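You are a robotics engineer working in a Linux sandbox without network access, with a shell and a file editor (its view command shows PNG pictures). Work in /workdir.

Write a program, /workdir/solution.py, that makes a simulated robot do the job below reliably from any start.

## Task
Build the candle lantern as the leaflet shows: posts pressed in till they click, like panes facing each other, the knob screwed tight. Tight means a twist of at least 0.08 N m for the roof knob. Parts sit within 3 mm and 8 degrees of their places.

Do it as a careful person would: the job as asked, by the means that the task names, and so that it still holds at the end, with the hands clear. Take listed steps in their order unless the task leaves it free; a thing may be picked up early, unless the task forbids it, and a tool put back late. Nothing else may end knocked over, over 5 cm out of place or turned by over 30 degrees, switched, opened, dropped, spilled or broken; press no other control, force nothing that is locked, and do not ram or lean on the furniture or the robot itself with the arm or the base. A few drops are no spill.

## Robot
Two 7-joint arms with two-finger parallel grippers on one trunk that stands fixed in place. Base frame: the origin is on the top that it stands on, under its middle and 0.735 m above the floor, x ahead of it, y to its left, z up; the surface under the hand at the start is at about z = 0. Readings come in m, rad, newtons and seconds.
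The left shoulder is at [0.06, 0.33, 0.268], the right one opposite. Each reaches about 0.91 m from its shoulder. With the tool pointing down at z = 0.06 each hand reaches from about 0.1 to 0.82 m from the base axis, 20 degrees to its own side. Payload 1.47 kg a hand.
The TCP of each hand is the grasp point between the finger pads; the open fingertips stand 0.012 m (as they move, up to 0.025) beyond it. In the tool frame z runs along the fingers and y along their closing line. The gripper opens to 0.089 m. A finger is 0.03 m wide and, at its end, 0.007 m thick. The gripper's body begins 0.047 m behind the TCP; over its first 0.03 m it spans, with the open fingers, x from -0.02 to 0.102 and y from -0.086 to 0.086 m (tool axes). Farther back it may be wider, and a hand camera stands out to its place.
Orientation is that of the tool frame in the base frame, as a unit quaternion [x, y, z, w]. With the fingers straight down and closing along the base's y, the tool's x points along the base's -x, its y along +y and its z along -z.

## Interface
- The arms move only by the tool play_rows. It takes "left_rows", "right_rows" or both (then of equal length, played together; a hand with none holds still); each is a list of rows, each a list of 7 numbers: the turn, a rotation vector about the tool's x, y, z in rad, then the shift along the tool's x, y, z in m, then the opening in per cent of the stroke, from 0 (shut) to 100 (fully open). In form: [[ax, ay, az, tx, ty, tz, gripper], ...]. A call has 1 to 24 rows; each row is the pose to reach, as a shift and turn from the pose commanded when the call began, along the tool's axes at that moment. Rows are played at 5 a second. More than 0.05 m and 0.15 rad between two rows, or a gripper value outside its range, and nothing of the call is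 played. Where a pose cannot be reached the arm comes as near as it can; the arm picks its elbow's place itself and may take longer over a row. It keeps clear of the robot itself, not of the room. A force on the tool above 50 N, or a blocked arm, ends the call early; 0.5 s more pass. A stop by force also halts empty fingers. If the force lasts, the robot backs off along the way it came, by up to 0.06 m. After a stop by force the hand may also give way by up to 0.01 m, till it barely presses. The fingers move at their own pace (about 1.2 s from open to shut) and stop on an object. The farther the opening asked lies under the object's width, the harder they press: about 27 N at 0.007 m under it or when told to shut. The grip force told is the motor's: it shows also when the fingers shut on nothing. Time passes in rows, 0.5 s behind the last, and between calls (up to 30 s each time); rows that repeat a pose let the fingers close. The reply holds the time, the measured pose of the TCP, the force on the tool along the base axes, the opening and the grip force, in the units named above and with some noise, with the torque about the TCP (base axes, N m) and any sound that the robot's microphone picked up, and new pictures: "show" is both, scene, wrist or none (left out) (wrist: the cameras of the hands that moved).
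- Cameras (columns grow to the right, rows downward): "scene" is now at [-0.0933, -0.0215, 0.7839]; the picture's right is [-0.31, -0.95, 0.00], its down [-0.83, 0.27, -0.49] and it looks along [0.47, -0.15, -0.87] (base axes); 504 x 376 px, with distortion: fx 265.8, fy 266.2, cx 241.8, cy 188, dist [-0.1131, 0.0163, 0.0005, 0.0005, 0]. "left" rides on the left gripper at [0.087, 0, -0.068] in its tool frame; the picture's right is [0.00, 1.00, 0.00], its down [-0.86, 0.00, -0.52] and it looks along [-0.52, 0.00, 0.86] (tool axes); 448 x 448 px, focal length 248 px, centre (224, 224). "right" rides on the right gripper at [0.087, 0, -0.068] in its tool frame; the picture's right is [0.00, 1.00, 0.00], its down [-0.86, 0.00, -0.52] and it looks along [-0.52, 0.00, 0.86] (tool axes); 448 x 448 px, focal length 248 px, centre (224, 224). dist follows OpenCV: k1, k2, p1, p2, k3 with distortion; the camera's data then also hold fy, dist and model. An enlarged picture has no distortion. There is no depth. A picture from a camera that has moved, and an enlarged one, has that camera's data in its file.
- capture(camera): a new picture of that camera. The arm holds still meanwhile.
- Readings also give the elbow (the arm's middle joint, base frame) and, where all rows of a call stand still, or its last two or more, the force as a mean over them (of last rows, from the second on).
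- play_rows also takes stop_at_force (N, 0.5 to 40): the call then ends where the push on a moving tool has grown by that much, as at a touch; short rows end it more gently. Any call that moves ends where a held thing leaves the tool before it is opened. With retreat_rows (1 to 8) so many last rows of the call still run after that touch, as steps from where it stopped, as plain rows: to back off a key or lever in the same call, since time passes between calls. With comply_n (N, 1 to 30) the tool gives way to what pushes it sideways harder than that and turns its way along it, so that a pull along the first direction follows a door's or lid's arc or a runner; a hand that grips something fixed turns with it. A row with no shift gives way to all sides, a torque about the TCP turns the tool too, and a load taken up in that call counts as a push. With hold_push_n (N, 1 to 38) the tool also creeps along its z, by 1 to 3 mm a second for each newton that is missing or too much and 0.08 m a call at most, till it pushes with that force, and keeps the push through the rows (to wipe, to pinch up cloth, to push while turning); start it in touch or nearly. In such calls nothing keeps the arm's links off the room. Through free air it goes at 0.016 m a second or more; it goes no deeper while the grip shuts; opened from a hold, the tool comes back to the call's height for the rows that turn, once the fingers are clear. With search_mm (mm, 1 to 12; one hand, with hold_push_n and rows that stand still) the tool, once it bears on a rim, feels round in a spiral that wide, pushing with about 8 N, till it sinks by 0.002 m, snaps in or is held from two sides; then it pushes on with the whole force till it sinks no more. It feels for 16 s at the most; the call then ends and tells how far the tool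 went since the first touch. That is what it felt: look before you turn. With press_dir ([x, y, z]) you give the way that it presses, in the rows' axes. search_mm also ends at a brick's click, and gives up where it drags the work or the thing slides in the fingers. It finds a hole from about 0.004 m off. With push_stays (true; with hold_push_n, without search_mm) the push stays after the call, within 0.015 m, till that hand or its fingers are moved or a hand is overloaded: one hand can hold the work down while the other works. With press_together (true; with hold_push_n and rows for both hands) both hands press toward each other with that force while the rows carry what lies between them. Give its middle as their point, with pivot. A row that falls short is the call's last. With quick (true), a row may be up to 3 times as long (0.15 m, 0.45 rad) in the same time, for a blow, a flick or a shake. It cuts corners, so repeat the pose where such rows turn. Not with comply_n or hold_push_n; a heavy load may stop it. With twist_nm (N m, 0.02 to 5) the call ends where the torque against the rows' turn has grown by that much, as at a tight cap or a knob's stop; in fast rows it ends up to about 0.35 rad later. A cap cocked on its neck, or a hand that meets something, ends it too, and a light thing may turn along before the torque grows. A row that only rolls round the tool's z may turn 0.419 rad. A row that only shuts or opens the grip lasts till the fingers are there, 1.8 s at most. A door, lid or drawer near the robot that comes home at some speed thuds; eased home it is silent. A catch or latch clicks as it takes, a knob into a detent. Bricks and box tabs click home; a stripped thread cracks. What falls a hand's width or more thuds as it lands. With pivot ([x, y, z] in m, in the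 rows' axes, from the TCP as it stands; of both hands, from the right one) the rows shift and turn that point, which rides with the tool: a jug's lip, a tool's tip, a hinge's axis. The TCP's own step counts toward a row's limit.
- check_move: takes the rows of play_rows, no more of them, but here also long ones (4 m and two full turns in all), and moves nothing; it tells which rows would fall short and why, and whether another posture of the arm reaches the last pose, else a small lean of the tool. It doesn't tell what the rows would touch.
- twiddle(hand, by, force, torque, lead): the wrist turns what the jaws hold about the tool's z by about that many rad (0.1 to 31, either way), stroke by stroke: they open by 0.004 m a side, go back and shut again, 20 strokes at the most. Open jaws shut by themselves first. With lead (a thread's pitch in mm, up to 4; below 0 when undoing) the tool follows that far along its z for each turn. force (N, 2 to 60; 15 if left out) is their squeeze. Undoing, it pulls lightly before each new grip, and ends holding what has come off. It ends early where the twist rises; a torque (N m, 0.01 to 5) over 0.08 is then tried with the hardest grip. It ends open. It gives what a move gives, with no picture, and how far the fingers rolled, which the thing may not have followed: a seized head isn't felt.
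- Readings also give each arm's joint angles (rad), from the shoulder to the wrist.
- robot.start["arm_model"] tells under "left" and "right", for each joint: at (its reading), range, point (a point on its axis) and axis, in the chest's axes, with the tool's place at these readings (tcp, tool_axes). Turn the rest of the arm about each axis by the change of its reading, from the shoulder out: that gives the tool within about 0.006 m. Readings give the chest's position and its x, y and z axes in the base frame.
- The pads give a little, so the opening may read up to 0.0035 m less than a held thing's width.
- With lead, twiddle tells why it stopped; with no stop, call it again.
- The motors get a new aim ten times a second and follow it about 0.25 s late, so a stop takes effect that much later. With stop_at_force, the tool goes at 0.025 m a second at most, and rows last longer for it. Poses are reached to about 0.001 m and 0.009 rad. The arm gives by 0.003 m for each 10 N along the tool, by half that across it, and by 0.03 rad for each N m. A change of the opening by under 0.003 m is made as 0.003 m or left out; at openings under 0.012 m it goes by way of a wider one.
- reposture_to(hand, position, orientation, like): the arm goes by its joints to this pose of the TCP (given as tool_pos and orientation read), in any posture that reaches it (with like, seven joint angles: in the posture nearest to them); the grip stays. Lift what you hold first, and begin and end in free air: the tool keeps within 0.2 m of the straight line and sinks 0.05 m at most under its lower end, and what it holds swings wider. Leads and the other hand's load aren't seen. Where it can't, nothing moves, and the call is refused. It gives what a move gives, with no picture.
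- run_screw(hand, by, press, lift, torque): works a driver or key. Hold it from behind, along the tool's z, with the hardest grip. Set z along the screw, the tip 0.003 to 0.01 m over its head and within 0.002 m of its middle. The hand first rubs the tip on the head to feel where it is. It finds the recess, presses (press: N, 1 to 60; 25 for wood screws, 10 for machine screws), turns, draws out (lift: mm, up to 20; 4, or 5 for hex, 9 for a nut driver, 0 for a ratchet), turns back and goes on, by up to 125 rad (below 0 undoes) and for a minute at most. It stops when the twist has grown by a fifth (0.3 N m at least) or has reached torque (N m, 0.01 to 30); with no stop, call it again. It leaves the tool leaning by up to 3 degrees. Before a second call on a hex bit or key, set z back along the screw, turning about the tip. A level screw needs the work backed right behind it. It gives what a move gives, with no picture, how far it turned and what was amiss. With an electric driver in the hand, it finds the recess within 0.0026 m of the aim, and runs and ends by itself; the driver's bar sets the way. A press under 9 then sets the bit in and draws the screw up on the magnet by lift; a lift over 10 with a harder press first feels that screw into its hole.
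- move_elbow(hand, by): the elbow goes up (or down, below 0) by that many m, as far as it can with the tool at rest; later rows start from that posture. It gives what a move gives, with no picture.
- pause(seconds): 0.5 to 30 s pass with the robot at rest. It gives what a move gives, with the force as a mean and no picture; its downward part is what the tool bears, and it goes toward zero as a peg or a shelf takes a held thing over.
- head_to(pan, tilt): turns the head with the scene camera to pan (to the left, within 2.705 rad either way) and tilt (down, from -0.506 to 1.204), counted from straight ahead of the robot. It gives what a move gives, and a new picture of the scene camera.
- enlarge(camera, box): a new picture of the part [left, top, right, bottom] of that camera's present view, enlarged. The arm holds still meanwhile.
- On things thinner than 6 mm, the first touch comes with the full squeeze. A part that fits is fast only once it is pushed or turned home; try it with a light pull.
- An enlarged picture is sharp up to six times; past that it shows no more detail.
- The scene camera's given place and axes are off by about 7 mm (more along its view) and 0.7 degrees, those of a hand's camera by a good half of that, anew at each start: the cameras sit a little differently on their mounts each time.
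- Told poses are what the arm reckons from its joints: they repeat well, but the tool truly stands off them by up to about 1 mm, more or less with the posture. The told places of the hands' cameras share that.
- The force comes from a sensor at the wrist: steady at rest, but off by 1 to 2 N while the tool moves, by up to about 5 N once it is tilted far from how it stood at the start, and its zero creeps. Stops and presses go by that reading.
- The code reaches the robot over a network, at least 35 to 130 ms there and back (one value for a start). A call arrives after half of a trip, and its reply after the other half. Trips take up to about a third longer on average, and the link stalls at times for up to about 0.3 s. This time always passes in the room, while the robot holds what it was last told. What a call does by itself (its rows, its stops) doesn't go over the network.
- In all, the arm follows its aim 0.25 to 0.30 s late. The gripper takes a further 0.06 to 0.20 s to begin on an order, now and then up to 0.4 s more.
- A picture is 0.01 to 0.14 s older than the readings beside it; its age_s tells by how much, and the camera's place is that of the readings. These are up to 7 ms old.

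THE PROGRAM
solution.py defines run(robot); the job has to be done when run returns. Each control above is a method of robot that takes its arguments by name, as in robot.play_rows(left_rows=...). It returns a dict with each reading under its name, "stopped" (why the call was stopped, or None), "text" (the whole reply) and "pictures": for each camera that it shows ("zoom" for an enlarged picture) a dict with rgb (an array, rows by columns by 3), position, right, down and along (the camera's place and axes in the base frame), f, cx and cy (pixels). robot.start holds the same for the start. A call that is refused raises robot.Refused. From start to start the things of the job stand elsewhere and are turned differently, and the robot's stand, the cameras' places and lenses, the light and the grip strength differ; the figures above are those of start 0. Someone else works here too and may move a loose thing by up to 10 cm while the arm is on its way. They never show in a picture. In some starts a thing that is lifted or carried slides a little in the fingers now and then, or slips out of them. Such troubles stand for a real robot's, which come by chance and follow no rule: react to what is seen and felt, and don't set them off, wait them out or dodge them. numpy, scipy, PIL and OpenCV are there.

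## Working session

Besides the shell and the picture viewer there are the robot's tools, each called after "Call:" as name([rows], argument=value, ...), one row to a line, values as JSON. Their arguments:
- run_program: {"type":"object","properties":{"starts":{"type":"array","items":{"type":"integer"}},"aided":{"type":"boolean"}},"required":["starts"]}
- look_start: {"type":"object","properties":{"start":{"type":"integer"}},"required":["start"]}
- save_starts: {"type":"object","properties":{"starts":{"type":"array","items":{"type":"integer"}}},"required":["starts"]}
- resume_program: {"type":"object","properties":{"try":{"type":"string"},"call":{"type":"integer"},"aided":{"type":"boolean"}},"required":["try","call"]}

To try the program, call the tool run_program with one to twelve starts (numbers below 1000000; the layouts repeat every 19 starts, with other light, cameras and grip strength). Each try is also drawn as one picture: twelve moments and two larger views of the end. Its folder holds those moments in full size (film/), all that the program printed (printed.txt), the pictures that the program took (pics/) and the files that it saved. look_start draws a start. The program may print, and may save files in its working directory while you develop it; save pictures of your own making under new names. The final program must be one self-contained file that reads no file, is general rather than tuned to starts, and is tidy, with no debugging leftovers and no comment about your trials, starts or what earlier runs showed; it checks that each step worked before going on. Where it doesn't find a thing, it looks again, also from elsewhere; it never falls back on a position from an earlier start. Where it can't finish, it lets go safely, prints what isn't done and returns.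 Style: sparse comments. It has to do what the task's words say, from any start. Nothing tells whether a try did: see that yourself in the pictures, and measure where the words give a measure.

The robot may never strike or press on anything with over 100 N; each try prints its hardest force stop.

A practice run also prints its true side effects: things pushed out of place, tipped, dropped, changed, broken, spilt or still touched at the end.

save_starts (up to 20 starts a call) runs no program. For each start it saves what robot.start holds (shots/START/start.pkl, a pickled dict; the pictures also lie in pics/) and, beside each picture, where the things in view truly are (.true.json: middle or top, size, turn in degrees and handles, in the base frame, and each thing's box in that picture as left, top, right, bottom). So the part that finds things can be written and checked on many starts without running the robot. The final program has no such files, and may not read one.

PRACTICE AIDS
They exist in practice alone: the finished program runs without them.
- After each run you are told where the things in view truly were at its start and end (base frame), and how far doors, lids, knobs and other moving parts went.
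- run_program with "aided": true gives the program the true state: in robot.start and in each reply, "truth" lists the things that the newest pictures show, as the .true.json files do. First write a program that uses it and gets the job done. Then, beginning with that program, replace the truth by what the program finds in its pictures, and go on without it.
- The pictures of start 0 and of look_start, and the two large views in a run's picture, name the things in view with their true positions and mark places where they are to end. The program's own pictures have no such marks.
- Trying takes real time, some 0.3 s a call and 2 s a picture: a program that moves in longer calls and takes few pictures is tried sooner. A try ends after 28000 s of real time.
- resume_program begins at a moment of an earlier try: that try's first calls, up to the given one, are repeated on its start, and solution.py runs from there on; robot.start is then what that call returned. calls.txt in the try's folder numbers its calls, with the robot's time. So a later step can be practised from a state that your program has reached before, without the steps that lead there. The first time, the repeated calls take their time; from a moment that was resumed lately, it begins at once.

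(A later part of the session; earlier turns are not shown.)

View /workdir/runs/046_start313/film.png

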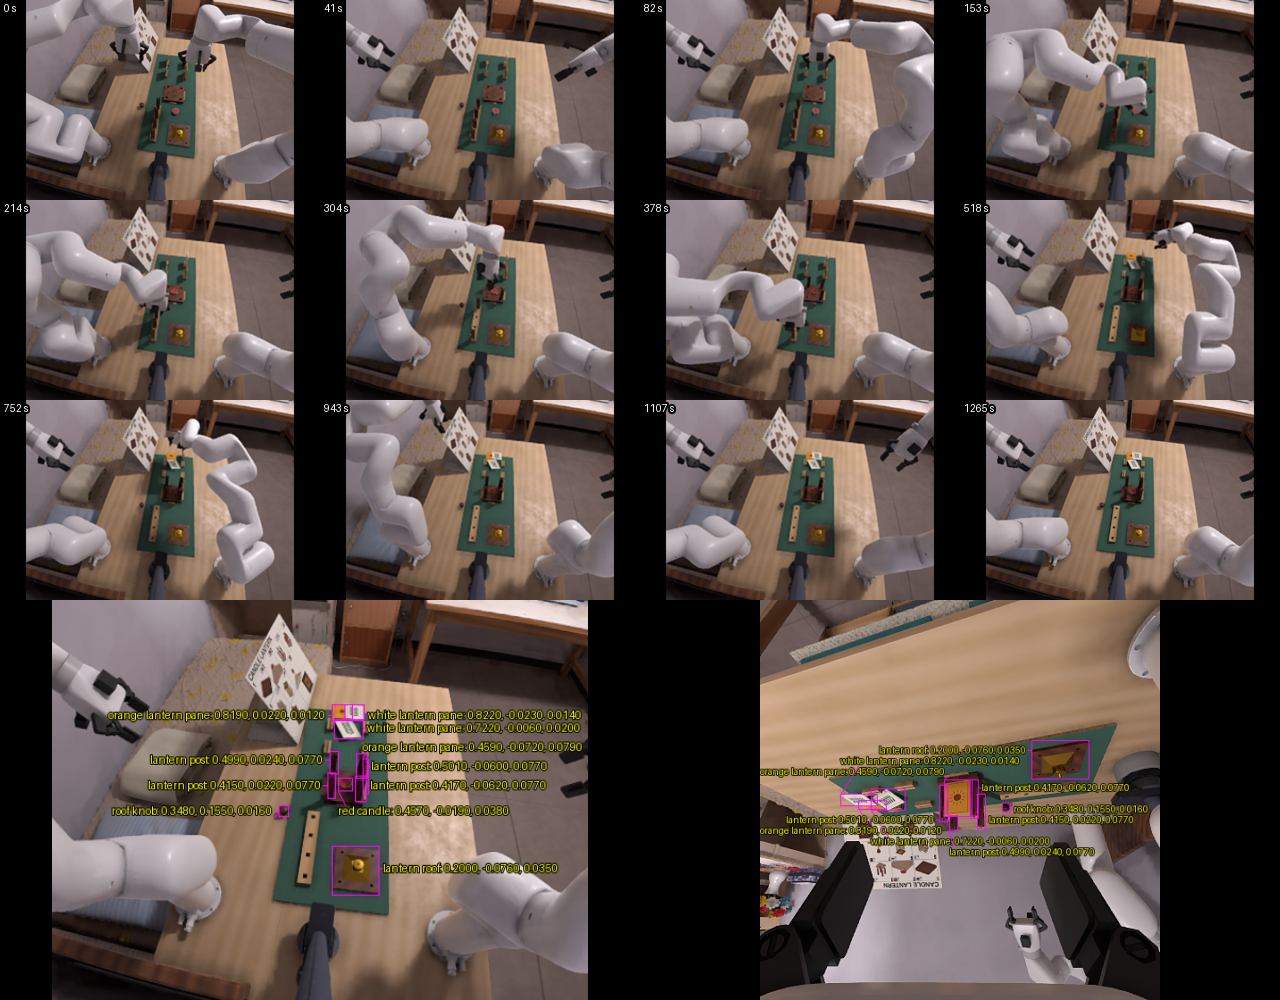

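```bash
cd /workdir && ls runs/046_start313 && ls runs/046_start313/film && ls runs/046_start313/pics | wc -l && wc -l runs/046_start313/calls.txt && head -5 runs/046_start313/calls.txt | cut -c1-250; wc -l src/*; ls dev
```

```text
calls.txt
film
film.png
pics
printed.txt
solution.py
00_0s.png
01_41s.png
02_82s.png
03_153s.png
04_214s.png
05_304s.png
06_378s.png
07_518s.png
08_752s.png
09_943s.png
10_1107s.png
11_1265s.png
240
561 runs/046_start313/calls.txt
1 1.0 s play_rows
2 2.2 s play_rows
3 7.3 s play_rows
4 12.1 s play_rows
5 13.3 s play_rows
  235 src/a_geometry.py
   93 src/b_parts.py
  278 src/c_vision.py
  166 src/d_arm.py
  121 src/e_moves.py
  104 src/f_kinds.py
  170 src/g_scene.py
  217 src/h_plans.py
  467 src/i_job.py
 1851 total
M1.npy
b1.py
bench.py
cal.pkl
cal2.pkl
cases.pkl
col.pkl
data.py
dv.py
e1.py
e2.py
e3.py
e4.py
e5.py
e6.py
e7.py
e8.py
ed.py
final.sh
final_016.py
final_026.py
final_045.py
hands.py
hook_drop.py
hook_grip.py
hook_resume.py
hook_short.py
kin.py
layer.py
leafrect.py
lg.sh
lg2.sh
lib0.py
mk.sh
mock.py
mont.py
ov.py
pfit.py
rect.py
res.py
src_017
src_023
src_026
src_032
src_038
src_045
strip.py
sv0.pkl
sv1.pkl
sv11.pkl
sv13.pkl
sv15.pkl
sv17.pkl
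sv18.pkl
sv7.pkl
sv8.pkl
t1.py
t10.py
t11.py
t12.py
t13.py
t14.py
t15.py
t16.py
t17.py
t18.py
t19.py
t2.py
t20.py
t21.py
t22.py
t23.py
t24.py
t25.py
t26.py
t27.py
t3.py
t30.py
t31.py
t32.py
t33.py
t34.py
t35.py
t36.py
t4.py
t40.py
t41.py
t42.py
t43.py
t44.py
t45.py
t46.py
t47.py
t48.py
t49.py
t5.py
t50.py
t51.py
t52.py
t53.py
t54.py
t6.py
t7.py
t8.py
t9.py
```

```bash
cd /workdir && awk '$2>360 && $2<640' runs/046_start313/calls.txt | tr '\n' ';' | cut -c1-5000; echo; ls runs/046_start313/pics | grep png | tr '\n' ' '
```

```text
222 364.8 s play_rows;223 365.8 s play_rows;224 365.9 s enlarge;225 369.7 s play_rows;226 370.7 s play_rows;227 370.8 s enlarge;228 377.9 s play_rows;229 378.9 s play_rows;230 379.0 s enlarge;231 383.0 s play_rows;232 384.4 s play_rows;233 385.9 s play_rows;234 387.7 s play_rows;235 390.7 s play_rows;236 391.7 s play_rows;237 391.8 s enlarge;238 391.9 s enlarge;239 392.0 s enlarge;240 394.2 s play_rows;241 395.1 s play_rows;242 395.9 s play_rows;243 396.7 s play_rows;244 397.5 s play_rows;245 398.3 s play_rows;246 399.1 s play_rows;247 399.9 s play_rows;248 400.8 s play_rows;249 401.6 s play_rows;250 402.4 s play_rows;251 403.2 s play_rows;252 404.0 s play_rows;253 405.4 s play_rows;254 406.2 s play_rows;255 407.0 s play_rows;256 407.8 s play_rows;257 408.6 s play_rows;258 409.4 s play_rows;259 410.2 s play_rows;260 411.0 s play_rows;261 411.9 s play_rows;262 413.5 s play_rows;263 415.7 s play_rows;264 415.8 s enlarge;265 420.4 s play_rows;266 421.4 s play_rows;267 421.5 s enlarge;268 425.9 s play_rows;269 426.9 s play_rows;270 427.0 s enlarge;271 434.8 s play_rows;272 435.8 s play_rows;273 435.9 s enlarge;274 436.9 s play_rows;275 439.9 s play_rows;276 441.4 s play_rows;277 442.8 s play_rows;278 445.0 s play_rows;279 449.2 s play_rows;280 450.2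 s play_rows;281 450.3 s enlarge;282 450.3 s enlarge;283 450.4 s enlarge;284 452.1 s play_rows;285 452.9 s play_rows;286 453.7 s play_rows;287 454.5 s play_rows;288 455.4 s play_rows;289 456.2 s play_rows;290 457.0 s play_rows;291 457.9 s play_rows;292 459.1 s play_rows;293 460.3 s play_rows;294 461.5 s play_rows;295 462.7 s play_rows;296 463.9 s play_rows;297 465.1 s play_rows;298 466.4 s play_rows;299 467.6 s play_rows;300 468.8 s play_rows;301 469.6 s play_rows;302 470.4 s play_rows;303 471.2 s play_rows;304 472.0 s play_rows;305 472.8 s play_rows;306 473.6 s play_rows;307 474.5 s play_rows;308 475.3 s play_rows;309 476.1 s play_rows;310 477.1 s play_rows;311 478.3 s play_rows;312 480.1 s play_rows;313 480.2 s enlarge;314 486.2 s play_rows;315 487.2 s play_rows;316 487.3 s enlarge;317 492.5 s play_rows;318 493.5 s play_rows;319 494.5 s play_rows;320 494.6 s enlarge;321 499.0 s play_rows;322 500.0 s play_rows;323 500.1 s enlarge;324 505.4 s play_rows;325 510.1 s play_rows;326 515.3 s play_rows;327 517.4 s play_rows;328 518.4 s play_rows;329 518.5 s enlarge;330 534.2 s play_rows;331 535.2 s play_rows;332 535.3 s enlarge;333 538.3 s play_rows;334 539.3 s play_rows;335 539.4 s enlarge;336 546.1 s play_rows;337 548.4 s play_rows;338 549.4 s play_rows;339 549.5 s enlarge;340 554.7 s play_rows;341 559.7 s play_rows;342 564.9 s play_rows;343 568.8 s play_rows;344 569.9 s play_rows;345 569.9 s enlarge;346 586.6 s play_rows;347 587.6 s play_rows;348 587.7 s enlarge;349 593.2 s play_rows;350 597.9 s play_rows;351 602.9 s play_rows;352 607.1 s play_rows;353 608.1 s play_rows;354 608.2 s enlarge;355 625.5 s play_rows;356 630.1 s play_rows;357 631.1 s play_rows;358 631.2 s capture;359 633.8 s play_rows;360 634.8 s play_rows;361 634.9 s capture;362 637.8 s play_rows;363 638.8 s play_rows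;364 638.9 s capture;

000_left.png 000_right.png 000_scene.png 012_left.png 015_left.png 019_left.png 027_right.png 031_right.png 037_right.png 041_zoom.png 045_zoom.png 048_zoom.png 052_zoom.png 056_zoom.png 065_zoom.png 068_zoom.png 072_zoom.png 075_zoom.png 079_zoom.png 083_zoom.png 088_zoom.png 091_zoom.png 100_zoom.png 114_zoom.png 117_zoom.png 121_zoom.png 124_zoom.png 132_zoom.png 133_zoom.png 134_zoom.png 149_zoom.png 153_zoom.png 156_zoom.png 159_zoom.png 168_zoom.png 169_zoom.png 170_zoom.png 197_zoom.png 200_zoom.png 204_zoom.png 207_zoom.png 216_zoom.png 217_zoom.png 218_zoom.png 254_zoom.png 257_zoom.png 260_zoom.png 264_zoom.png 271_zoom.png 272_zoom.png 273_zoom.png 299_zoom.png 303_zoom.png 306_zoom.png 309_zoom.png 318_zoom.png 319_zoom.png 320_zoom.png 351_zoom.png 354_zoom.png 359_zoom.png 362_zoom.png 368_zoom.png 372_zoom.png 375_zoom.png 380_zoom.png 386_zoom.png 390_zoom.png 396_zoom.png 401_right.png 404_right.png 407_right.png 413_left.png 417_left.png 422_left.png 426_zoom.png 429_zoom.png 432_zoom.png 438_zoom.png 442_zoom.png 450_zoom.png 453_zoom.png 460_zoom.png 464_right.png 467_right.png 471_right.png 477_left.png 480_left.png 483_left.png 488_zoom.png 491_zoom.png 500_zoom.png 507_zoom.png 510_zoom.png 513_zoom.png 519_zoom.png 523_zoom.png 527_zoom.png 533_zoom.png 536_right.png 539_right.png 546_right.png 549_zoom.png 552_zoom.png 555_zoom.png 558_zoom.png 562_right.png 565_right.png 568_right.png 577_left.png 580_left.png 583_left.png 586_zoom.png 589_zoom.png 597_zoom.png 601_zoom.png 604_zoom.png 607_zoom.png 611_zoom.png 614_zoom.png 
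```

```bash
cd /workdir && cat src/d_arm.py src/e_moves.py
```

```text
# ---------------------------------------------------------------- the arms

class Chain:
    """An arm's kinematics, kept to postures with the elbow up and in front of the robot's back."""

    def __init__(self, model, chest):
        self.at = np.array(model["at"])
        self.low, self.high = np.array(model["range"]).T + np.outer((1, -1), [0.1] * 6 + [0.25])
        self.low[3] = 0.7
        self.points = carry(chest, model["point"])
        self.axes = unit(np.array(model["axis"]) @ chest[:3, :3].T)
        self.tool = chest @ pose(model["tcp"], np.array(model["tool_axes"]).T)
        self.shoulder = self.points[0]

    def forward(self, joints):
        T, points, axes = np.eye(4)[None].repeat(len(joints), 0), [], []
        for point, axis, angle in zip(self.points, self.axes, (joints - self.at).T):
            points.append(carry(T, point))
            axes.append(T[:, :3, :3] @ axis)
            R = turn(np.outer(angle, axis))
            T = T @ pose(point - R @ point, R)
        return T @ self.tool, np.stack(points, 1), np.stack(axes, 1)

    def solve(self, tools, any_roll=False, lenient=False):
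        """Joint angles for each tool pose, and how strained they are (inf where out of reach)."""
        joints = np.tile([0, 0.1, 0, 1.7, 0, 1.3, 0.0], (len(tools), 1))
        out = backed(tools, 0.25)[:, :3, 3] - self.shoulder
        joints[:, 0] = np.arctan2(out[:, 1], out[:, 0]) * self.axes[0, 2]
        T, _, axes = self.forward(joints)
        joints[:, 6] = np.arctan2((np.cross(T[:, :3, 0], tools[:, :3, 0]) * axes[:, 6]).sum(1),
                                  (T[:, :3, 0] * tools[:, :3, 0]).sum(1))
        weights = np.array([1, 1, 1, 0.25, 0.25, 0.25])
        for _ in range(16):
            T, points, axes = self.forward(joints)
            miss = step_to(T, tools) * weights
            J = np.concatenate([np.cross(axes, T[:, None, :3, 3] - points), axes], -1) * weights
            J[:, 2] = 0
            damping = (1e-5 + 0.1 * norm(miss) ** 2)[:, None, None] * np.eye(7)
            joints += np.linalg.solve(J @ np.swapaxes(J, 1, 2) + damping, J @ miss[..., None])[..., 0].clip(-0.6, 0.6)
        joints[:, 4:7:2] = wrap(joints[:, 4:7:2])
        spare = np.minimum(joints - self.low, self.high - joints)[:, :6 if any_roll else 7]
        strain = np.square(np.maximum(0, 1 - spare / 0.4)).sum(1) + 0.2 * np.maximum(0, 0.5 - np.abs(joints[:, 5]))
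        allowed = (spare.min(1) > -0.05 * lenient) & (points[:, 3, 0] > -0.04 - 0.015 * lenient)
        return joints, np.where((norm(miss) < 3e-4) & allowed, strain, np.inf)

    def links(self, joints):
        """Centres of the balls that hold the arm from the elbow to the flange."""
        T, points, _ = self.forward(joints)
        forearm = points[:, 3, None] + np.linspace(0, 1, 6)[:, None] * (points[:, 4, None] - points[:, 3, None])
        return np.concatenate([forearm, carry(T, [(0, 0, -0.19), (0, 0, -0.25)])], 1)


def percent(width):
    return float(np.clip(width / STROKE * 100, 0, 100))


class Hand:
    """One arm with its gripper and camera."""

    def __init__(self, robot, side):
        self.robot, self.side, self.reply = robot, side, robot.start
        start = robot.start
        self.chain = Chain(start["arm_model"][side], pose(start["chest position"], np.array(start["chest axes"]).T))
        self.outward = np.sign(self.chain.shoulder[1])
        self.opening = STROKE
        self.mount, self.cast = np.eye(4), np.zeros(3)
        self.offset = np.zeros(3)  # where the tool truly is, less where the arm reckons it to be
        view = View(start["pictures"][side], self.mount, self.cast)
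        self.told_lens, self.f, self.size = inverse(self.tool) @ view.told, view.f, view.size
        self.holding, self.held, self.way_back = None, None, None
        self.parked, self.missed = False, []
        self.free, self.sounds = np.zeros(6), ""

    def reading(self, name):
        return np.array(self.reply[f"{self.side}_{name}"], float)

    @property
    def tool(self):
        rotation = Rotation.from_quat(self.reading("orientation")).as_matrix()
        return pose(self.reading("tool_pos") + self.offset, rotation)

    @property
    def lens(self):
        return self.told_lens @ self.mount

    @property
    def load(self):
        return np.r_[self.reading("contact_force"), self.reading("moment")]

    @property
    def push(self):
        """The load over what it was when the tool was last free."""
        return self.load - self.free

    @property
    def width(self):
        return float(self.reading("width"))

    def call(self, name, **arguments):
        try:
            self.reply = {**self.reply, "stopped": None, **getattr(self.robot, name)(**arguments)}
        except self.robot.Refused as refusal:
            raise Trouble(f"{name} was refused: {refusal}") from None
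        self.sounds += " ".join(line for line in self.reply["text"].splitlines() if "heard" in line)
        stopped = self.reply["stopped"] or ""
        if self.holding and ("left the tool" in stopped or self.width < self.opening + 1.2 * MM):
            part, self.holding = self.holding, None
            part.pose, part.lost = self.tool @ self.held, True
            raise Trouble(f"the {part.name} slipped out")
        return stopped

    def play(self, poses, **options):
        """Runs through the poses; returns whether a touch that was asked for ended that."""
        for first in range(0, len(poses), 22):
            moves = inverse(self.tool) @ np.array(poses[first:first + 22])
            rows = [[*map(float, rotvec(M[:3, :3])), *map(float, M[:3, 3]), percent(self.opening)] for M in moves]
            stopped = self.call("play_rows", **{f"{self.side}_rows": rows}, **options)
            if "as much as was asked" in stopped:
                return True
            if stopped:
                raise Trouble(f"the {self.side} arm was stopped: {stopped}")
        return False

    def line(self, goal, stride=0.02, **options):
        return self.play(between(self.tool, goal, stride), **options)

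    def settle(self, goal, within=0.3 * MM):
        for _ in range(3):
            step = step_to(self.tool, goal)
            if norm(step[:3]) < within and norm(step[3:]) < within / 0.1:
                break
            self.play([*between(self.tool, goal, 0.015), goal])

    def reposture(self, tool, joints):
        self.call("reposture_to", hand=self.side, position=(tool[:3, 3] - self.offset).tolist(), like=joints.tolist(),
                  orientation=Rotation.from_matrix(tool[:3, :3]).as_quat().tolist())

    def rest(self):
        self.play([self.tool] * 2)

    def grip(self, width):
        self.opening = width
        self.play([self.tool])

    def look(self, points=None, margin=12 * MM):
        """A picture of what the camera sees now, enlarged around the points if there are any."""
        if points is None:
            self.call("capture", camera=self.side)
        else:
            local = carry(inverse(self.tool @ self.lens), points)
            pixels = (local[:, :2] / np.maximum(local[:, 2:], 0.02) * self.f + self.size / 2).clip(0, self.size)
            side = np.ptp(pixels, axis=0).max() + 2 * margin * self.f / max(local[:, 2].mean(), 0.05)
            side = int(np.clip(side, self.size.min() / 6 + 1, self.size.min()))
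            corner = ((pixels.min(0) + pixels.max(0) - side) / 2).clip(0, self.size - side).astype(int).tolist()
            self.call("enlarge", camera=self.side, box=corner + [c + side for c in corner])
        picture = dict(self.reply["pictures"][self.side if points is None else "zoom"])
        picture["position"] = picture["position"] + self.offset
        return View(picture, self.mount, self.cast, [(gripper(self.width), self.tool)])

    def aimed(self, eye, target, ahead):
        """The tool pose that has the camera look from eye to target, with the fingers toward `ahead`."""
        along = unit(np.subtract(target, eye))
        right = unit(np.cross(ahead, along))
        return pose(eye, np.stack([right, np.cross(along, right), along], -1)) @ inverse(self.lens)


# ---------------------------------------------------------------- getting about

LINK_RADIUS = 0.055
SAG = 25 * MM  # room kept under what is carried, as it may slide in the fingers
TABLE = Shape([block((-500, 1500), (-1000, 1000), (-300, 0))])
MAST = Shape([lathe(((52, 0), (52, 100)), sides=12), block((-100, 80), (-32, 32), (85, 120)),
              block((-100, 40), (-22, 22), (0, 900))])
ARM_FOOT = Shape([block((-75, 75), (-75, 75), (0, 230))])


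class Thing:
    def __init__(self, name, shape, place=None):
        self.name, self.shape, self.pose = name, shape, place
        self.lost, self.vacant = place is None, []

    @property
    def middle(self):
        return carry(self.pose, self.shape.middle)

    @property
    def points(self):
        return carry(self.pose, self.shape.points)

    def around(self, reach):
        return (self.middle[:2] + [[-reach], [reach]]).clip(*WORK_AREA)


def room_for(shape, poses, things):
    return np.min([gap(shape, poses, thing.shape, thing.pose) for thing in things], axis=0)


def room_for_arm(hand, tools, joints, widths, things):
    """The least room around the gripper and the arm at each of the poses."""
    links = hand.chain.links(joints)
    room = np.min([room_for(shape, tools, things) for shape in set(map(gripper, widths))], axis=0)
    for thing in things:
        room = np.minimum(room, thing.shape.distance(carry(inverse(thing.pose), links)).min(1) - LINK_RADIUS)
    return room


def overhead(hand, tool, joints, level):
    """A posture near the given one with the tool at least that high, drawn in or out as the reach needs."""
    outward = unit((tool[:3, 3] - hand.chain.shoulder) * [1, 1, 0])
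    shifts = np.outer([0, -0.02, -0.04, 0.04, -0.07, 0.08, -0.11, -0.16], outward) + UP * max(0, level - tool[2, 3])
    options, strain = hand.chain.solve(shifted(tool, shifts), any_roll=True)
    if not np.isfinite(strain).any():
        return joints
    found = options[np.isfinite(strain).argmax()]
    found[6] = np.clip(joints[6] + wrap(found[6] - joints[6]), hand.chain.low[6], hand.chain.high[6])
    return found


def sweep(hand, stops):
    """Postures along the joints' way through the stops, close enough together to be played as rows."""
    path = [stops[0]]
    for a, b in zip(stops, stops[1:]):
        probe = hand.chain.forward(np.linspace(a, b, 9))[0]
        steps = step_to(probe[:-1], probe[1:])
        count = int(np.ceil(8 * max(norm(steps[:, :3]).max() / 0.03, norm(steps[:, 3:]).max() / 0.125)))
        path += [*np.linspace(a, b, count + 1)[1:], b]


def room_along(hand, stops, things):
    """The room around the arm and what it holds on its way through the stops, and the room that is wanted there."""
    path = sweep(hand, stops)
    path = np.insert(path, range(1, len(path)), (path[1:] + path[:-1]) / 2, axis=0)
    tools = hand.chain.forward(path)[0]
    room = room_for_arm(hand, tools, path, [hand.width] + [hand.opening] * (not hand.holding), things)
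    for sag in (0, SAG) if hand.holding else ():
        room = np.minimum(room, room_for(hand.holding.shape, raised(tools @ hand.held, -sag), things))
    gone = np.r_[0, np.cumsum(norm(np.diff(tools[:, :3, 3], axis=0)))]
    return room, np.minimum(0.025, np.minimum(room[0] + 0.15 * gone, room[-1] + 0.15 * (gone[-1] - gone)) - 2 * MM)


def route(hand, goal, things, high=False):
    """Postures through which the hand, with what it holds, gets to the goal clear of the things."""
    (start, end), strain = hand.chain.solve(np.array([hand.tool, goal]), lenient=True)
    if not np.isfinite(strain[1]):
        raise Trouble(f"the {hand.side} hand cannot reach {goal[:3, 3].round(2)}")
    actual = hand.reading("joint angles")
    start[6] = actual[6] + wrap(start[6] - actual[6])
    if norm(step_to(hand.chain.forward(start[None])[0][0], hand.tool)) > 0.01:
        start = actual

    def candidates(asides):
        if not high:
            yield [start, end]
        for level in (0.3, 0.36, 0.42) if high else (0.14, 0.2, 0.25, 0.3, 0.36, 0.42):
            for aside in asides:
                yield [start, overhead(hand, shifted(hand.tool, aside), start, level),
                       overhead(hand, shifted(goal, aside), end, level), end]

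    for asides in (np.zeros((1, 3)), 0.06 * compass(circuit(6)).T):
        passable = []
        for stops in candidates(asides):
            room, wanted = room_along(hand, stops, things)
            if (room >= wanted).all():
                return stops
            if room.min() > min(3 * MM, room[0] - MM, room[-1] - MM):
                passable.append(((room - wanted).min(), stops))
        if passable:
            return max(passable, key=lambda option: option[0])[1]
    hand.missed.append(goal)
    raise Trouble(f"the {hand.side} hand has no clear way to {goal[:3, 3].round(2)}")


def travel(hand, goal, things):
    twisted = abs(hand.reading("joint angles")[2]) > 0.7
    stops = route(hand, goal, things, high=twisted)
    if twisted:
        tools = hand.chain.forward(sweep(hand, stops[:2]))[0]
        hand.play(tools)
        hand.reposture(tools[-1], stops[1])
        stops = stops[1:]
    hand.play(hand.chain.forward(sweep(hand, stops))[0])
    if norm(step_to(hand.tool, goal)) > 0.05:
        hand.missed.append(goal)
        raise Trouble(f"the {hand.side} hand fell short of {goal[:3, 3].round(2)}")
```

```bash
cd /workdir && cat src/i_job.py
```

```text
# ---------------------------------------------------------------- the job

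SIDE_STIFFNESS, PUSH_STIFFNESS, TURN_GIVE = 6700, 2200, 0.03
FEELING, TIGHTENING, THREAD_PITCH = 6.5, 0.12, 1 * MM
MOST_ATTEMPTS = 12
OVERVIEW_AIMS = ((0.29, 0.18, 0.31, 0.03, 0.8), (0.5, 0.2, 0.62, 0.03, 0.8), (0.4, -0.05, 0.46, 0.12, 0.6))
UNSEEN = Thing("things not yet seen", Shape([block((100, 900), (-380, 380), (0, 135))]), pose())


class Builder:
    def __init__(self, robot):
        self.hands = [Hand(robot, side) for side in ("left", "right")]
        self.scene = Scene(self.hands)
        self.unseen = [UNSEEN]

    # -------- moving

    def go(self, hand, tool):
        for other in self.hands:
            if other is not hand and not other.holding:
                self.park(other)
        hand.parked = False
        travel(hand, tool, self.scene.obstacles(hand.holding) + self.unseen)

    def park(self, hand):
        """Takes the hand aside, from where its camera sees the other hand's work."""
        if not hand.parked:
            side, hand.opening = hand.outward, STROKE
            travel(hand, pose((0.34, side * 0.47, 0.34)) @ spin(z=-side * 1.3) @ spin(y=np.pi - 0.55),
                   self.scene.obstacles() + self.unseen)
            hand.parked = True

    def picture_from(self, hand, tool, points=None, margin=12 * MM):
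        hand.opening = STROKE
        self.go(hand, tool)
        hand.rest()
        return hand.look(points, margin)

    # -------- looking

    def pictures(self, hand, aims, points=None):
        """Pictures for those of the aims, each (eye, target, ahead), that the hand can get to."""
        views = []
        for aim in aims:
            try:
                views.append(self.picture_from(hand, hand.aimed(*aim), points))
            except Trouble as trouble:
                print(f"One view left out: {trouble}.")
                debug('TROUBLE view', trouble)
        return views

    def overview(self, height):
        views = []
        for hand in sorted(self.hands, key=lambda hand: hand.parked):
            side = hand.outward
            own = self.pictures(hand, [((x, side * y, height), (tx, side * ty, 0), compass(side * a))
                                       for x, y, tx, ty, a in OVERVIEW_AIMS])
            if own:
                hand.cast[:] = colour_cast(own)
            views += own
        return views

    def survey(self):
        """Finds the things, and corrects both cameras' mounts and both arms' reckoning by the base."""
        scene = self.scene
        for hand in self.hands:
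            hand.line(raised(hand.tool, 0.36 - hand.tool[2, 3]), 0.04)
        large, views = [scene.board, scene.leaflet, scene.roof, scene.base], []
        for height in (0.45, 0.48, 0.42):
            views += self.overview(height)
            if all([scene.find(thing, views) for thing in large]):
                break
        if scene.board.lost or scene.base.lost:
            raise Trouble("the base on its board was not found")
        seen = {hand: self.calibrate(hand) for hand in sorted(self.hands, key=lambda hand: hand.parked)}
        one, other = seen.values()
        scene.base.pose = scene.settled(scene.base, nudged(one, step_to(one, other) / 2))
        for hand, place in seen.items():
            hand.offset = (scene.base.pose - place)[:3, 3]
        for thing in [*large[:3], *scene.posts, *scene.panes, scene.candle, scene.knob]:
            scene.find(thing, views, hints=[] if thing.lost else [thing.pose])
        scene.note_holders()
        self.unseen = []

    def calibrate(self, hand):
        """Corrects the mount of the hand's camera; returns the base's pose as that hand sees it."""
        base, views, support = self.scene.base, [], 0
        for extra in (0, 0.6):
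            aims = []
            for angle, tilt in ((0.1, 0.55), (1.6, 0.3), (3.1, 0.2), (4.4, 0.55), (3.0, 0.6)):
                ahead = compass(hand.outward * (angle + extra))
                eye = base.middle + (0.285 + extra / 20) * (np.cos(tilt) * UP - np.sin(tilt) * ahead)
                aims.append((eye, base.middle, ahead))
            views += self.pictures(hand, aims, base.points)
            if len(views) >= 4:
                hand.mount[:] = np.eye(4)
                place, support = calibrate(views, hand.mount, base.pose, self.scene.sights(base))
                debug('calibrated', hand.side, show(place), show(hand.mount), round(support, 2))
                if support > 0.42:
                    break
        if support < 0.3:
            raise Trouble(f"the {hand.side} camera does not show the base clearly")
        base.pose = place
        return place

    def inspect(self, part, distance, count, zoom, earlier=()):
        """The earlier views of the part and so many more from other sides."""
        views = list(earlier)
        for _ in range(count):
            options = [(*vantage(self.scene, hand, part, distance, views), hand) for hand in self.hands]
            cost, tool, hand = min(options, key=lambda option: option[0])
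            if tool is None:
                raise Trouble(f"there is no view of the {part.name}")
            views.append(self.picture_from(hand, tool, part.points if zoom else None, 20 * MM))
        return views

    def search(self):
        """Looks over the whole table again for the parts that are not yet fitted."""
        scene = self.scene
        loose = [part for part in scene.parts if part.seat is None]
        for part in loose:
            if part.lost and part.pose is not None:
                part.pose = scene.settled(part, part.pose)
        views = self.overview(0.4)
        for part in loose:
            part.lost = part.lost or not scene.find(part, views, part.around(0.02), hints=[part.pose])
        for part in loose:
            areas = [(WORK_AREA, 0.025), (scene.base.around(0.07), 0.17)]
            areas += [] if part.pose is None else [(part.around(0.1), 0.05)]
            for area, slack in areas if part.lost else ():
                scene.find(part, views, area, slack, hints=scene.seat_poses(part) if part.lost else [part.pose])

    def locate(self, part):
        """Sets the part's pose by close views, searching ever more widely if it is not where it was."""
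        scene = self.scene

        def seats():
            return [T for T in scene.seat_poses(part) if norm((T - part.pose)[:2, 3]) < 0.04]

        def close_by():
            views = []
            for _ in range(3):
                middle, axis = part.middle, part.pose[:3, 2]
                views = self.inspect(part, 0.16 + part.shape.radius, 2, zoom=True, earlier=views[-2:])
                if not scene.find(part, views, part.around(0.025), 0.025, [part.pose, *seats()], least_support=0.3):
                    return False
                if norm(part.middle - middle) < 8 * MM and part.pose[:3, 2] @ axis > 0.95:
                    break
            return True

        def near_by():
            return scene.find(part, self.inspect(part, 0.3, 3, zoom=False), part.around(0.2), 0.025, seats())

        if part.lost or not (close_by() or near_by() and close_by()):
            part.lost = True
            self.search()
            if not part.lost and not close_by():
                part.lost = True
                part.vacant.append(part.middle)
        if part.lost:
            raise Trouble(f"the {part.name} was not found")

    def confirm(self, view, part, doubt, least_support):
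        """Checks by one picture that the part is where it is thought to be, and takes its pose from that."""
        others = self.scene.sights(part)
        place, support = refine([view], part.shape, part.pose, doubt, others)
        moved = norm(carry(place, part.shape.points) - part.points).max()
        debug('   confirm', part.name, 'moved %.1f support %.2f' % (moved / MM, support), show(place))
        sketch('confirm_' + part.name, [view], [(part.shape, place)], others)
        if support < least_support or moved > 6 * MM:
            raise Trouble(f"the {part.name} is not where it was")
        part.pose = place

    def sight_in(self, hand, part, plan):
        """Measures, in the same pictures, how the part sits in the hand and where its seat is."""
        scene, host, guide = self.scene, plan.host, part.kind.guide
        tool, target = hand.tool, host.pose @ plan.place
        part.pose = tool @ hand.held
        foot = part.shape.points[part.shape.points[:, 2] < MM]
        rim = carry(raised(target, plan.entry), foot)
        views, side_view = [hand.look(np.r_[part.points, rim], 25 * MM)], None
        if part in scene.posts + scene.panes:
            near = carry(part.pose, foot)
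            k = norm(near - views[0].camera[:3, 3]).argmin()
            views.append(hand.look(np.array([near[k], rim[k]]), 20 * MM))
            side_view = next(other for other in self.hands if other is not hand).look(part.points - SAG / 2 * UP, SAG)
            side_view.covers += views[0].covers + scene.sights(part)
        hand.held = measure_hold(views, side_view, part.shape, tool, hand.held, hand.width, firm=plan.aim == FIT)
        part.pose = tool @ hand.held
        if host is not scene.table:
            others = scene.sights(host, *(scene.posts if guide is FRAME else []))
            place, support = refine(views, guide, host.pose, (1.2, 1.2, 0.4, 0, 0, 0.7), others)
            debug('   guide', np.round(step_to(host.pose, place) / ([MM] * 3 + [DEG] * 3), 2), 'support %.2f' % support, show(place))
            if support < 0.18:
                raise Trouble(f"the {host.name} is not where it was")
            scene.move_host(host, place)
        sketch('hand_' + part.name, views + [side_view] * bool(side_view), [(part.shape, part.pose), (guide, host.pose)], [])

    # -------- handling

    def take(self, part, plan):
        hand = plan.hand
        hand.opening = plan.opening
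        self.go(hand, backed(part.pose @ plan.grasp, plan.run_up))
        hand.rest()
        view = hand.look(part.points)
        if self.scene.credit(part, part.pose, [view]) > 0.4:
            self.confirm(view, part, (1.5, 1.5, 0.5, 0.5, 0.5, 1), 0.25)
        tool = part.pose @ plan.grasp
        hand.settle(backed(tool, plan.run_up), MM)
        if hand.line(backed(tool, 8 * MM), 5 * MM, stop_at_force=6) or hand.line(tool, 2 * MM, stop_at_force=6):
            if norm(step_to(hand.tool, tool)[:3]) > (7 if plan.width < 5 * MM else 3) * MM:
                hand.line(backed(tool, plan.run_up))
                part.barred.append(tool)
                raise Trouble(f"the fingers met something on their way to the {part.name}")
        if part in self.scene.panes and plan.width > PANE_HALF * MM:
            growth = tip_reach(plan.width) - tip_reach(plan.opening)
            if hand.line(backed(tool, -growth - 5 * MM), MM, stop_at_force=3):
                hand.line(backed(hand.tool, growth - MM))
        debug('   at grasp', np.round(step_to(hand.tool, tool) / ([MM] * 3 + [DEG] * 3), 2), hand.load)
        hand.free = hand.load
        hand.grip(max(0, plan.width - plan.squeeze))
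        debug('   gripped', hand.width, hand.reading('grasp_force'), hand.load)
        if not max(plan.width - 3.5 * MM, hand.opening + 1.2 * MM) < hand.width < plan.width + 2.5 * MM:
            hand.grip(plan.opening)
            hand.line(backed(tool, plan.run_up))
            raise Trouble(f"the {part.name} was not between the fingers")
        hand.holding, hand.sounds = part, ""
        hand.held = shifted(inverse(plan.grasp), (inverse(hand.tool) @ tool)[:3, 3] * [1, 0, 1])
        hand.way_back = plan._replace(aim=SET_DOWN, host=self.scene.table, place=part.pose, entry=0.02)

    def hand_over(self, plan, seats):
        """Holds the part up for the other hand to take; returns the plan by which that hand fits it."""
        scene, giver, part = self.scene, plan.hand, plan.hand.holding
        self.lift_clear(giver)
        self.go(giver, plan.place @ inverse(giver.held))
        giver.rest()
        self.sight_in(giver, part, plan)
        scene.giver.shape, scene.giver.pose, scene.giver.lost = gripper(giver.width), giver.tool, False
        try:
            takers = [hand for hand in self.hands if hand is not giver]
            plan = first_plan(scene, part, [next(ways_onward(scene, takers, part, seats))])
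            if plan is None:
                raise Trouble(f"the other hand cannot take the {part.name} over")
            self.take(part, plan)
        finally:
            scene.giver.pose = None
        plan.hand.way_back, giver.holding = plan, None
        self.let_go(giver)
        self.park(giver)
        return plan

    def slide(self, part, plan):
        """Pushes a lying pane to the plan's place, with the fingertips grazing what it lies on."""
        hand, start, end = plan.hand, part.pose @ plan.grasp, plan.place @ plan.grasp
        hand.opening = plan.width
        self.go(hand, backed(start, plan.run_up))
        hand.settle(backed(start, 25 * MM), MM)
        hand.free = hand.load
        touched = any(hand.line(stop, 2 * MM, stop_at_force=3) for stop in (start, raised(start, -6 * MM)))
        rise = (hand.tool - start)[2, 3] + (hand.push[2] - 1.5) / PUSH_STIFFNESS
        debug('   touch', touched, 'rise %.1f' % (rise / MM), hand.push.round(1), np.round(step_to(start, hand.tool) / ([MM] * 3 + [DEG] * 3), 2))
        if rise < 2 * MM:
            first, last = (rise, rise) if touched else (max(rise, (end - start)[2, 3] - MM), -MM)
            hand.settle(raised(start, first))
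            hand.line(raised(end, last), 4 * MM, stop_at_force=10)
            debug('   slid', np.round(step_to(hand.tool, end) / ([MM] * 3 + [DEG] * 3), 2), hand.push.round(1))
            part.pose = self.scene.settled(part, hand.tool @ inverse(plan.grasp))
        hand.line(backed(hand.tool, plan.run_up), 0.012)

    def lift_clear(self, hand):
        part = hand.holding
        heights = LIFT * np.arange(1, 6)
        room = room_for(part.shape, raised(hand.tool @ hand.held, heights), self.scene.obstacles(part))
        hand.line(raised(hand.tool, heights[np.argmax(room > 8 * MM)] + SAG), 0.01)

    def lower(self, hand, place, entry, sunk, lowest):
        """Feels what the hand holds down into its place; returns whether it came to rest between `sunk` and `lowest`.

        Side loads are given way to. Where it sits on a rim, it is lifted and set a little away from that rim.
        """
        goal = place @ inverse(hand.held)
        hand.line(raised(goal, entry + HOVER))
        hand.line(raised(goal, entry + 9 * MM))
        hand.free = hand.load
        hand.line(raised(goal, entry + 4 * MM))
        last, stuck, hops = np.inf, 0, 0
        for _ in range(90):
            here, push = hand.tool @ hand.held, hand.push
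            height = here[2, 3] - place[2, 3]
            debug('     feel', np.round(step_to(place, here) / ([MM] * 3 + [DEG] * 3), 2), push, level=2)
            if norm((here - place)[:2, 3]) > 6 * MM or height < lowest:
                break
            if height < sunk and push[2] > 3.5:
                debug('   lowered', np.round(step_to(place, here) / ([MM] * 3 + [DEG] * 3), 2), push, hand.sounds)
                return True
            stuck, last = stuck + 1 if push[2] > 3.5 and last - height < 0.4 * MM else 0, height
            centre = carry(inverse(hand.tool), here[:3, 3] + UP * np.clip(entry - height, 0, entry) / 2)
            arm = hand.tool[:3, :3] @ centre
            side, twist = push[:3] * [1, 1, 0], push[3:] - np.cross(arm, push[:3])
            if stuck < 2:
                give = 1 / SIDE_STIFFNESS + TURN_GIVE * arm[2] ** 2
                step = 0.8 * np.r_[give * side * (norm(side) > 0.6), TURN_GIVE * twist * (norm(twist) > 0.07)]
                sliding = push[2] < 1.5 and 20 * MM < height < entry - 8 * MM
                step[2] = -8 * MM if sliding else (push[2] - FEELING) / PUSH_STIFFNESS
                hand.play(between(hand.tool, nudged(hand.tool, step, centre), 4 * MM))
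                continue
            away = np.cross(twist, UP) / push[2]
            away = away if norm(away) > 0.014 else side if norm(side) > 0.6 else compass(2.4 * hops)
            debug('   BLOCKED %.1f' % (height / MM), push, away)
            hops, stuck = hops + 1, 0
            if hops > 7:
                break
            hand.play([raised(hand.tool, push[2] / PUSH_STIFFNESS + 2 * MM)])
            hand.line(shifted(goal, (here - place)[:3, 3] + 0.8 * MM * unit(away) + 1.5 * MM * UP))
        hand.line(raised(hand.tool, entry + HOVER + SAG - height), 0.01)
        return False

    def bring(self, plan):
        """Carries what the hand holds to the plan's place and lowers it in."""
        hand, part, taken = plan.hand, plan.hand.holding, plan.hand.held
        sunk = 9 * MM if plan.host is self.scene.table else part.kind.sunk
        lowest = -10 * MM if plan.aim == FIT else -40 * MM
        self.lift_clear(hand)
        for _ in range(3):
            above = raised(plan.host.pose @ plan.place, plan.entry + HOVER + SAG) @ inverse(hand.held)
            if part is self.scene.roof:
                above = above @ pose((-0.075, 0, 0))
            self.go(hand, above)
            hand.rest()
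            hand.held = taken
            self.sight_in(hand, part, plan)
            doubt = 0 if plan.aim == FIT else max(0, (hand.tool @ (hand.held - taken))[2, 3])
            if self.lower(hand, plan.host.pose @ plan.place, plan.entry + doubt, sunk, lowest):
                return
        raise Trouble(f"the {part.name} does not go in")

    def press(self, hand):
        """Pushes straight down in short steps, taking out any side load, till the click."""
        upright = hand.tool
        for _ in range(24):
            push = hand.push
            debug('     press', push.round(2), np.round(step_to(upright, hand.tool) / ([MM] * 3 + [DEG] * 3), 2), level=2)
            if "snap" in hand.sounds or "click" in hand.sounds:
                debug('   snapped', push.round(1), hand.sounds)
                return
            if push[2] > 41:
                break
            step = step_to(hand.tool, upright) + np.r_[push[:3] / SIDE_STIFFNESS, push[3:] * TURN_GIVE]
            step[2] = -min(2.2 * MM, (43 - push[2]) / PUSH_STIFFNESS)
            hand.play([nudged(hand.tool, step)])
        self.let_go(hand)
        raise Trouble("the post did not click")

    def screw(self, hand, place):
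        """Turns the knob down in bouts, setting the jaws back on its head after each, till it is tight twice over."""
        knob, hand.holding = hand.holding, None
        knob.pose = hand.tool @ hand.held
        height, tight = knob.pose[2, 3] - place[2, 3], 0
        head = carry(place, UP * inverse(hand.held)[2, 3])
        for _ in range(9):
            hand.call("twiddle", hand=hand.side, by=10, force=15, torque=TIGHTENING, lead=THREAD_PITCH / MM)
            debug('   twiddled', hand.tool[:3, 3] - head, [l for l in hand.reply['text'].splitlines() if l.startswith(('fingers', 'strokes', 'stopped', 'heard'))])
            hand.opening = max(hand.width, (2 * KNOB_RADIUS + 8) * MM)
            tight = tight + 1 if "rose to the torque" in hand.reply["text"] else 0
            if tight == 2:
                return
            height = max(0, height - hand.reply.get("fingers rolled", 0) / (2 * np.pi) * THREAD_PITCH)
            hand.settle(flat(head + height * UP, yaw_of(hand.tool @ spin(y=np.pi))) @ spin(y=np.pi), 0.7 * MM)
        self.let_go(hand)
        raise Trouble(f"the {knob.name} did not come tight")

    def let_go(self, hand):
        """Takes the load off the tool, opens it and draws it back."""
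        if hand.holding:
            for _ in range(5):
                push = hand.push
                if push[2] < 2.5 and norm(push[:2]) < 2.5:
                    break
                rise = 0.8 * min(push[2] - 1, 12) / PUSH_STIFFNESS
                hand.play([nudged(hand.tool, np.r_[push[:2] / SIDE_STIFFNESS, rise, push[3:] * TURN_GIVE])])
                debug('     ease', hand.push.round(2), level=2)
            hand.holding.pose, hand.holding = hand.tool @ hand.held, None
        plan = hand.way_back
        hand.grip(min(plan.opening, plan.width + RELEASE))
        hand.line(backed(hand.tool, plan.run_up), 0.012)

    def put_back(self):
        for hand in self.hands:
            if hand.holding:
                self.bring(hand.way_back)
                self.let_go(hand)

    def attempt(self, part):
        """Finds the part and takes it one step nearer to its seat; notes the seat if it is then seen in it."""
        scene, kind = self.scene, part.kind
        self.put_back()
        self.locate(part)
        part.seat = scene.seat_under(part) if part.fastened else None
        if part.seat is not None:
            return
        begun = scene.seat_under(part, begun=True) if kind.fastening else None
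        seats = scene.free_seats(part) if begun is None else [begun]
        plan = choose_plan(scene, self.hands, part, seats)
        debug('  plan', part.name, plan.hand.side, 'cost %.2f' % plan.cost, 'final' if plan.aim == FIT else 'STAGE ' + plan.aim, show(plan.grasp), '->', plan.host.name, show(plan.place))
        if plan.aim == SLIDE:
            self.slide(part, plan)
            return
        part.fastened = not kind.fastening
        self.take(part, plan)
        if plan.aim == HAND_OVER:
            plan = self.hand_over(plan, seats)
        if begun is None or plan.aim != FIT:
            self.bring(plan)
        hand, place = plan.hand, plan.host.pose @ plan.place
        if plan.aim == FIT and kind.fastening == "press":
            self.press(hand)
        if plan.aim == FIT and kind.fastening == "screw":
            self.screw(hand, place)
        part.fastened |= plan.aim == FIT
        self.let_go(hand)
        part.pose = place
        if plan.aim == FIT:
            self.confirm(hand.look(part.points), part, (1, 1, 1, 0.7, 0.7, 0.7), 0.48)
            part.seat = scene.seat_under(part)

    def build(self):
        """Fits the parts in order; where one gives trouble twice, another like it has its turn."""
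        self.survey()
        for _, alike in itertools.groupby(self.scene.parts, key=lambda part: part.shape):
            waiting = list(alike)
            while waiting:
                part = min(waiting, key=lambda part: part.troubles // 2)
                debug(*(('PART', part.name, _B.update(part=part.name, now=part) or '') if _B.get('now') is not part else (None,)))
                if part.attempts == MOST_ATTEMPTS:
                    raise Trouble(f"the {part.name} could not be fitted")
                part.attempts += 1
                try:
                    self.attempt(part)
                except Trouble as trouble:
                    print(f"Trying again: {trouble}.")
                    debug('TROUBLE', trouble)
                    part.troubles += 1
                    part.lost |= part.troubles % 3 == 0
                if part.seat is not None:
                    part.pose = part.host.pose @ part.seat
                    waiting.remove(part)

    def withdraw(self):
        """Parks both hands; what could not be put back is lowered till it touches."""
        for hand in self.hands:
            if hand.holding:
                hand.line(raised(hand.tool, -hand.tool[2, 3]), 5 * MM, stop_at_force=4)
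                self.let_go(hand)
            self.park(hand)


def run(robot):
    builder = Builder(robot)
    watch(builder)
    for stage in (builder.build, builder.put_back, builder.withdraw):
        try:
            stage()
        except Trouble as trouble:
            print(f"Stopped: {trouble}.")
    missing = [part.name for part in builder.scene.parts if part.seat is None]
    print(f"Not done: {', '.join(missing)}." if missing else "The lantern is built.")
```

```bash
cd /workdir && P=runs/046_start313/pics; python dev/strip.py v/a.png 1500 $P/299_zoom.png $P/303_zoom.png $P/306_zoom.png $P/309_zoom.png $P/318_zoom.png $P/319_zoom.png $P/320_zoom.png $P/351_zoom.png $P/354_zoom.png $P/359_zoom.png $P/362_zoom.png $P/368_zoom.png; cat dev/strip.py
```

```text
import sys
from PIL import Image, ImageDraw
out=sys.argv[1]; w=int(sys.argv[2]); ims=[]
for f in sys.argv[3:]:
    im=Image.open(f).convert('RGB'); k=min(w/im.width,0.7); im=im.resize((int(im.width*k),int(im.height*k)),Image.LANCZOS)
    ImageDraw.Draw(im).text((3,3),'/'.join(f.split('/')[-2:]),fill=(255,255,0)); ims.append(im)
W=Image.new('RGB',(max(i.width for i in ims),sum(i.height for i in ims))); y=0
for im in ims: W.paste(im,(0,y)); y+=im.height
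W.save(out)
```

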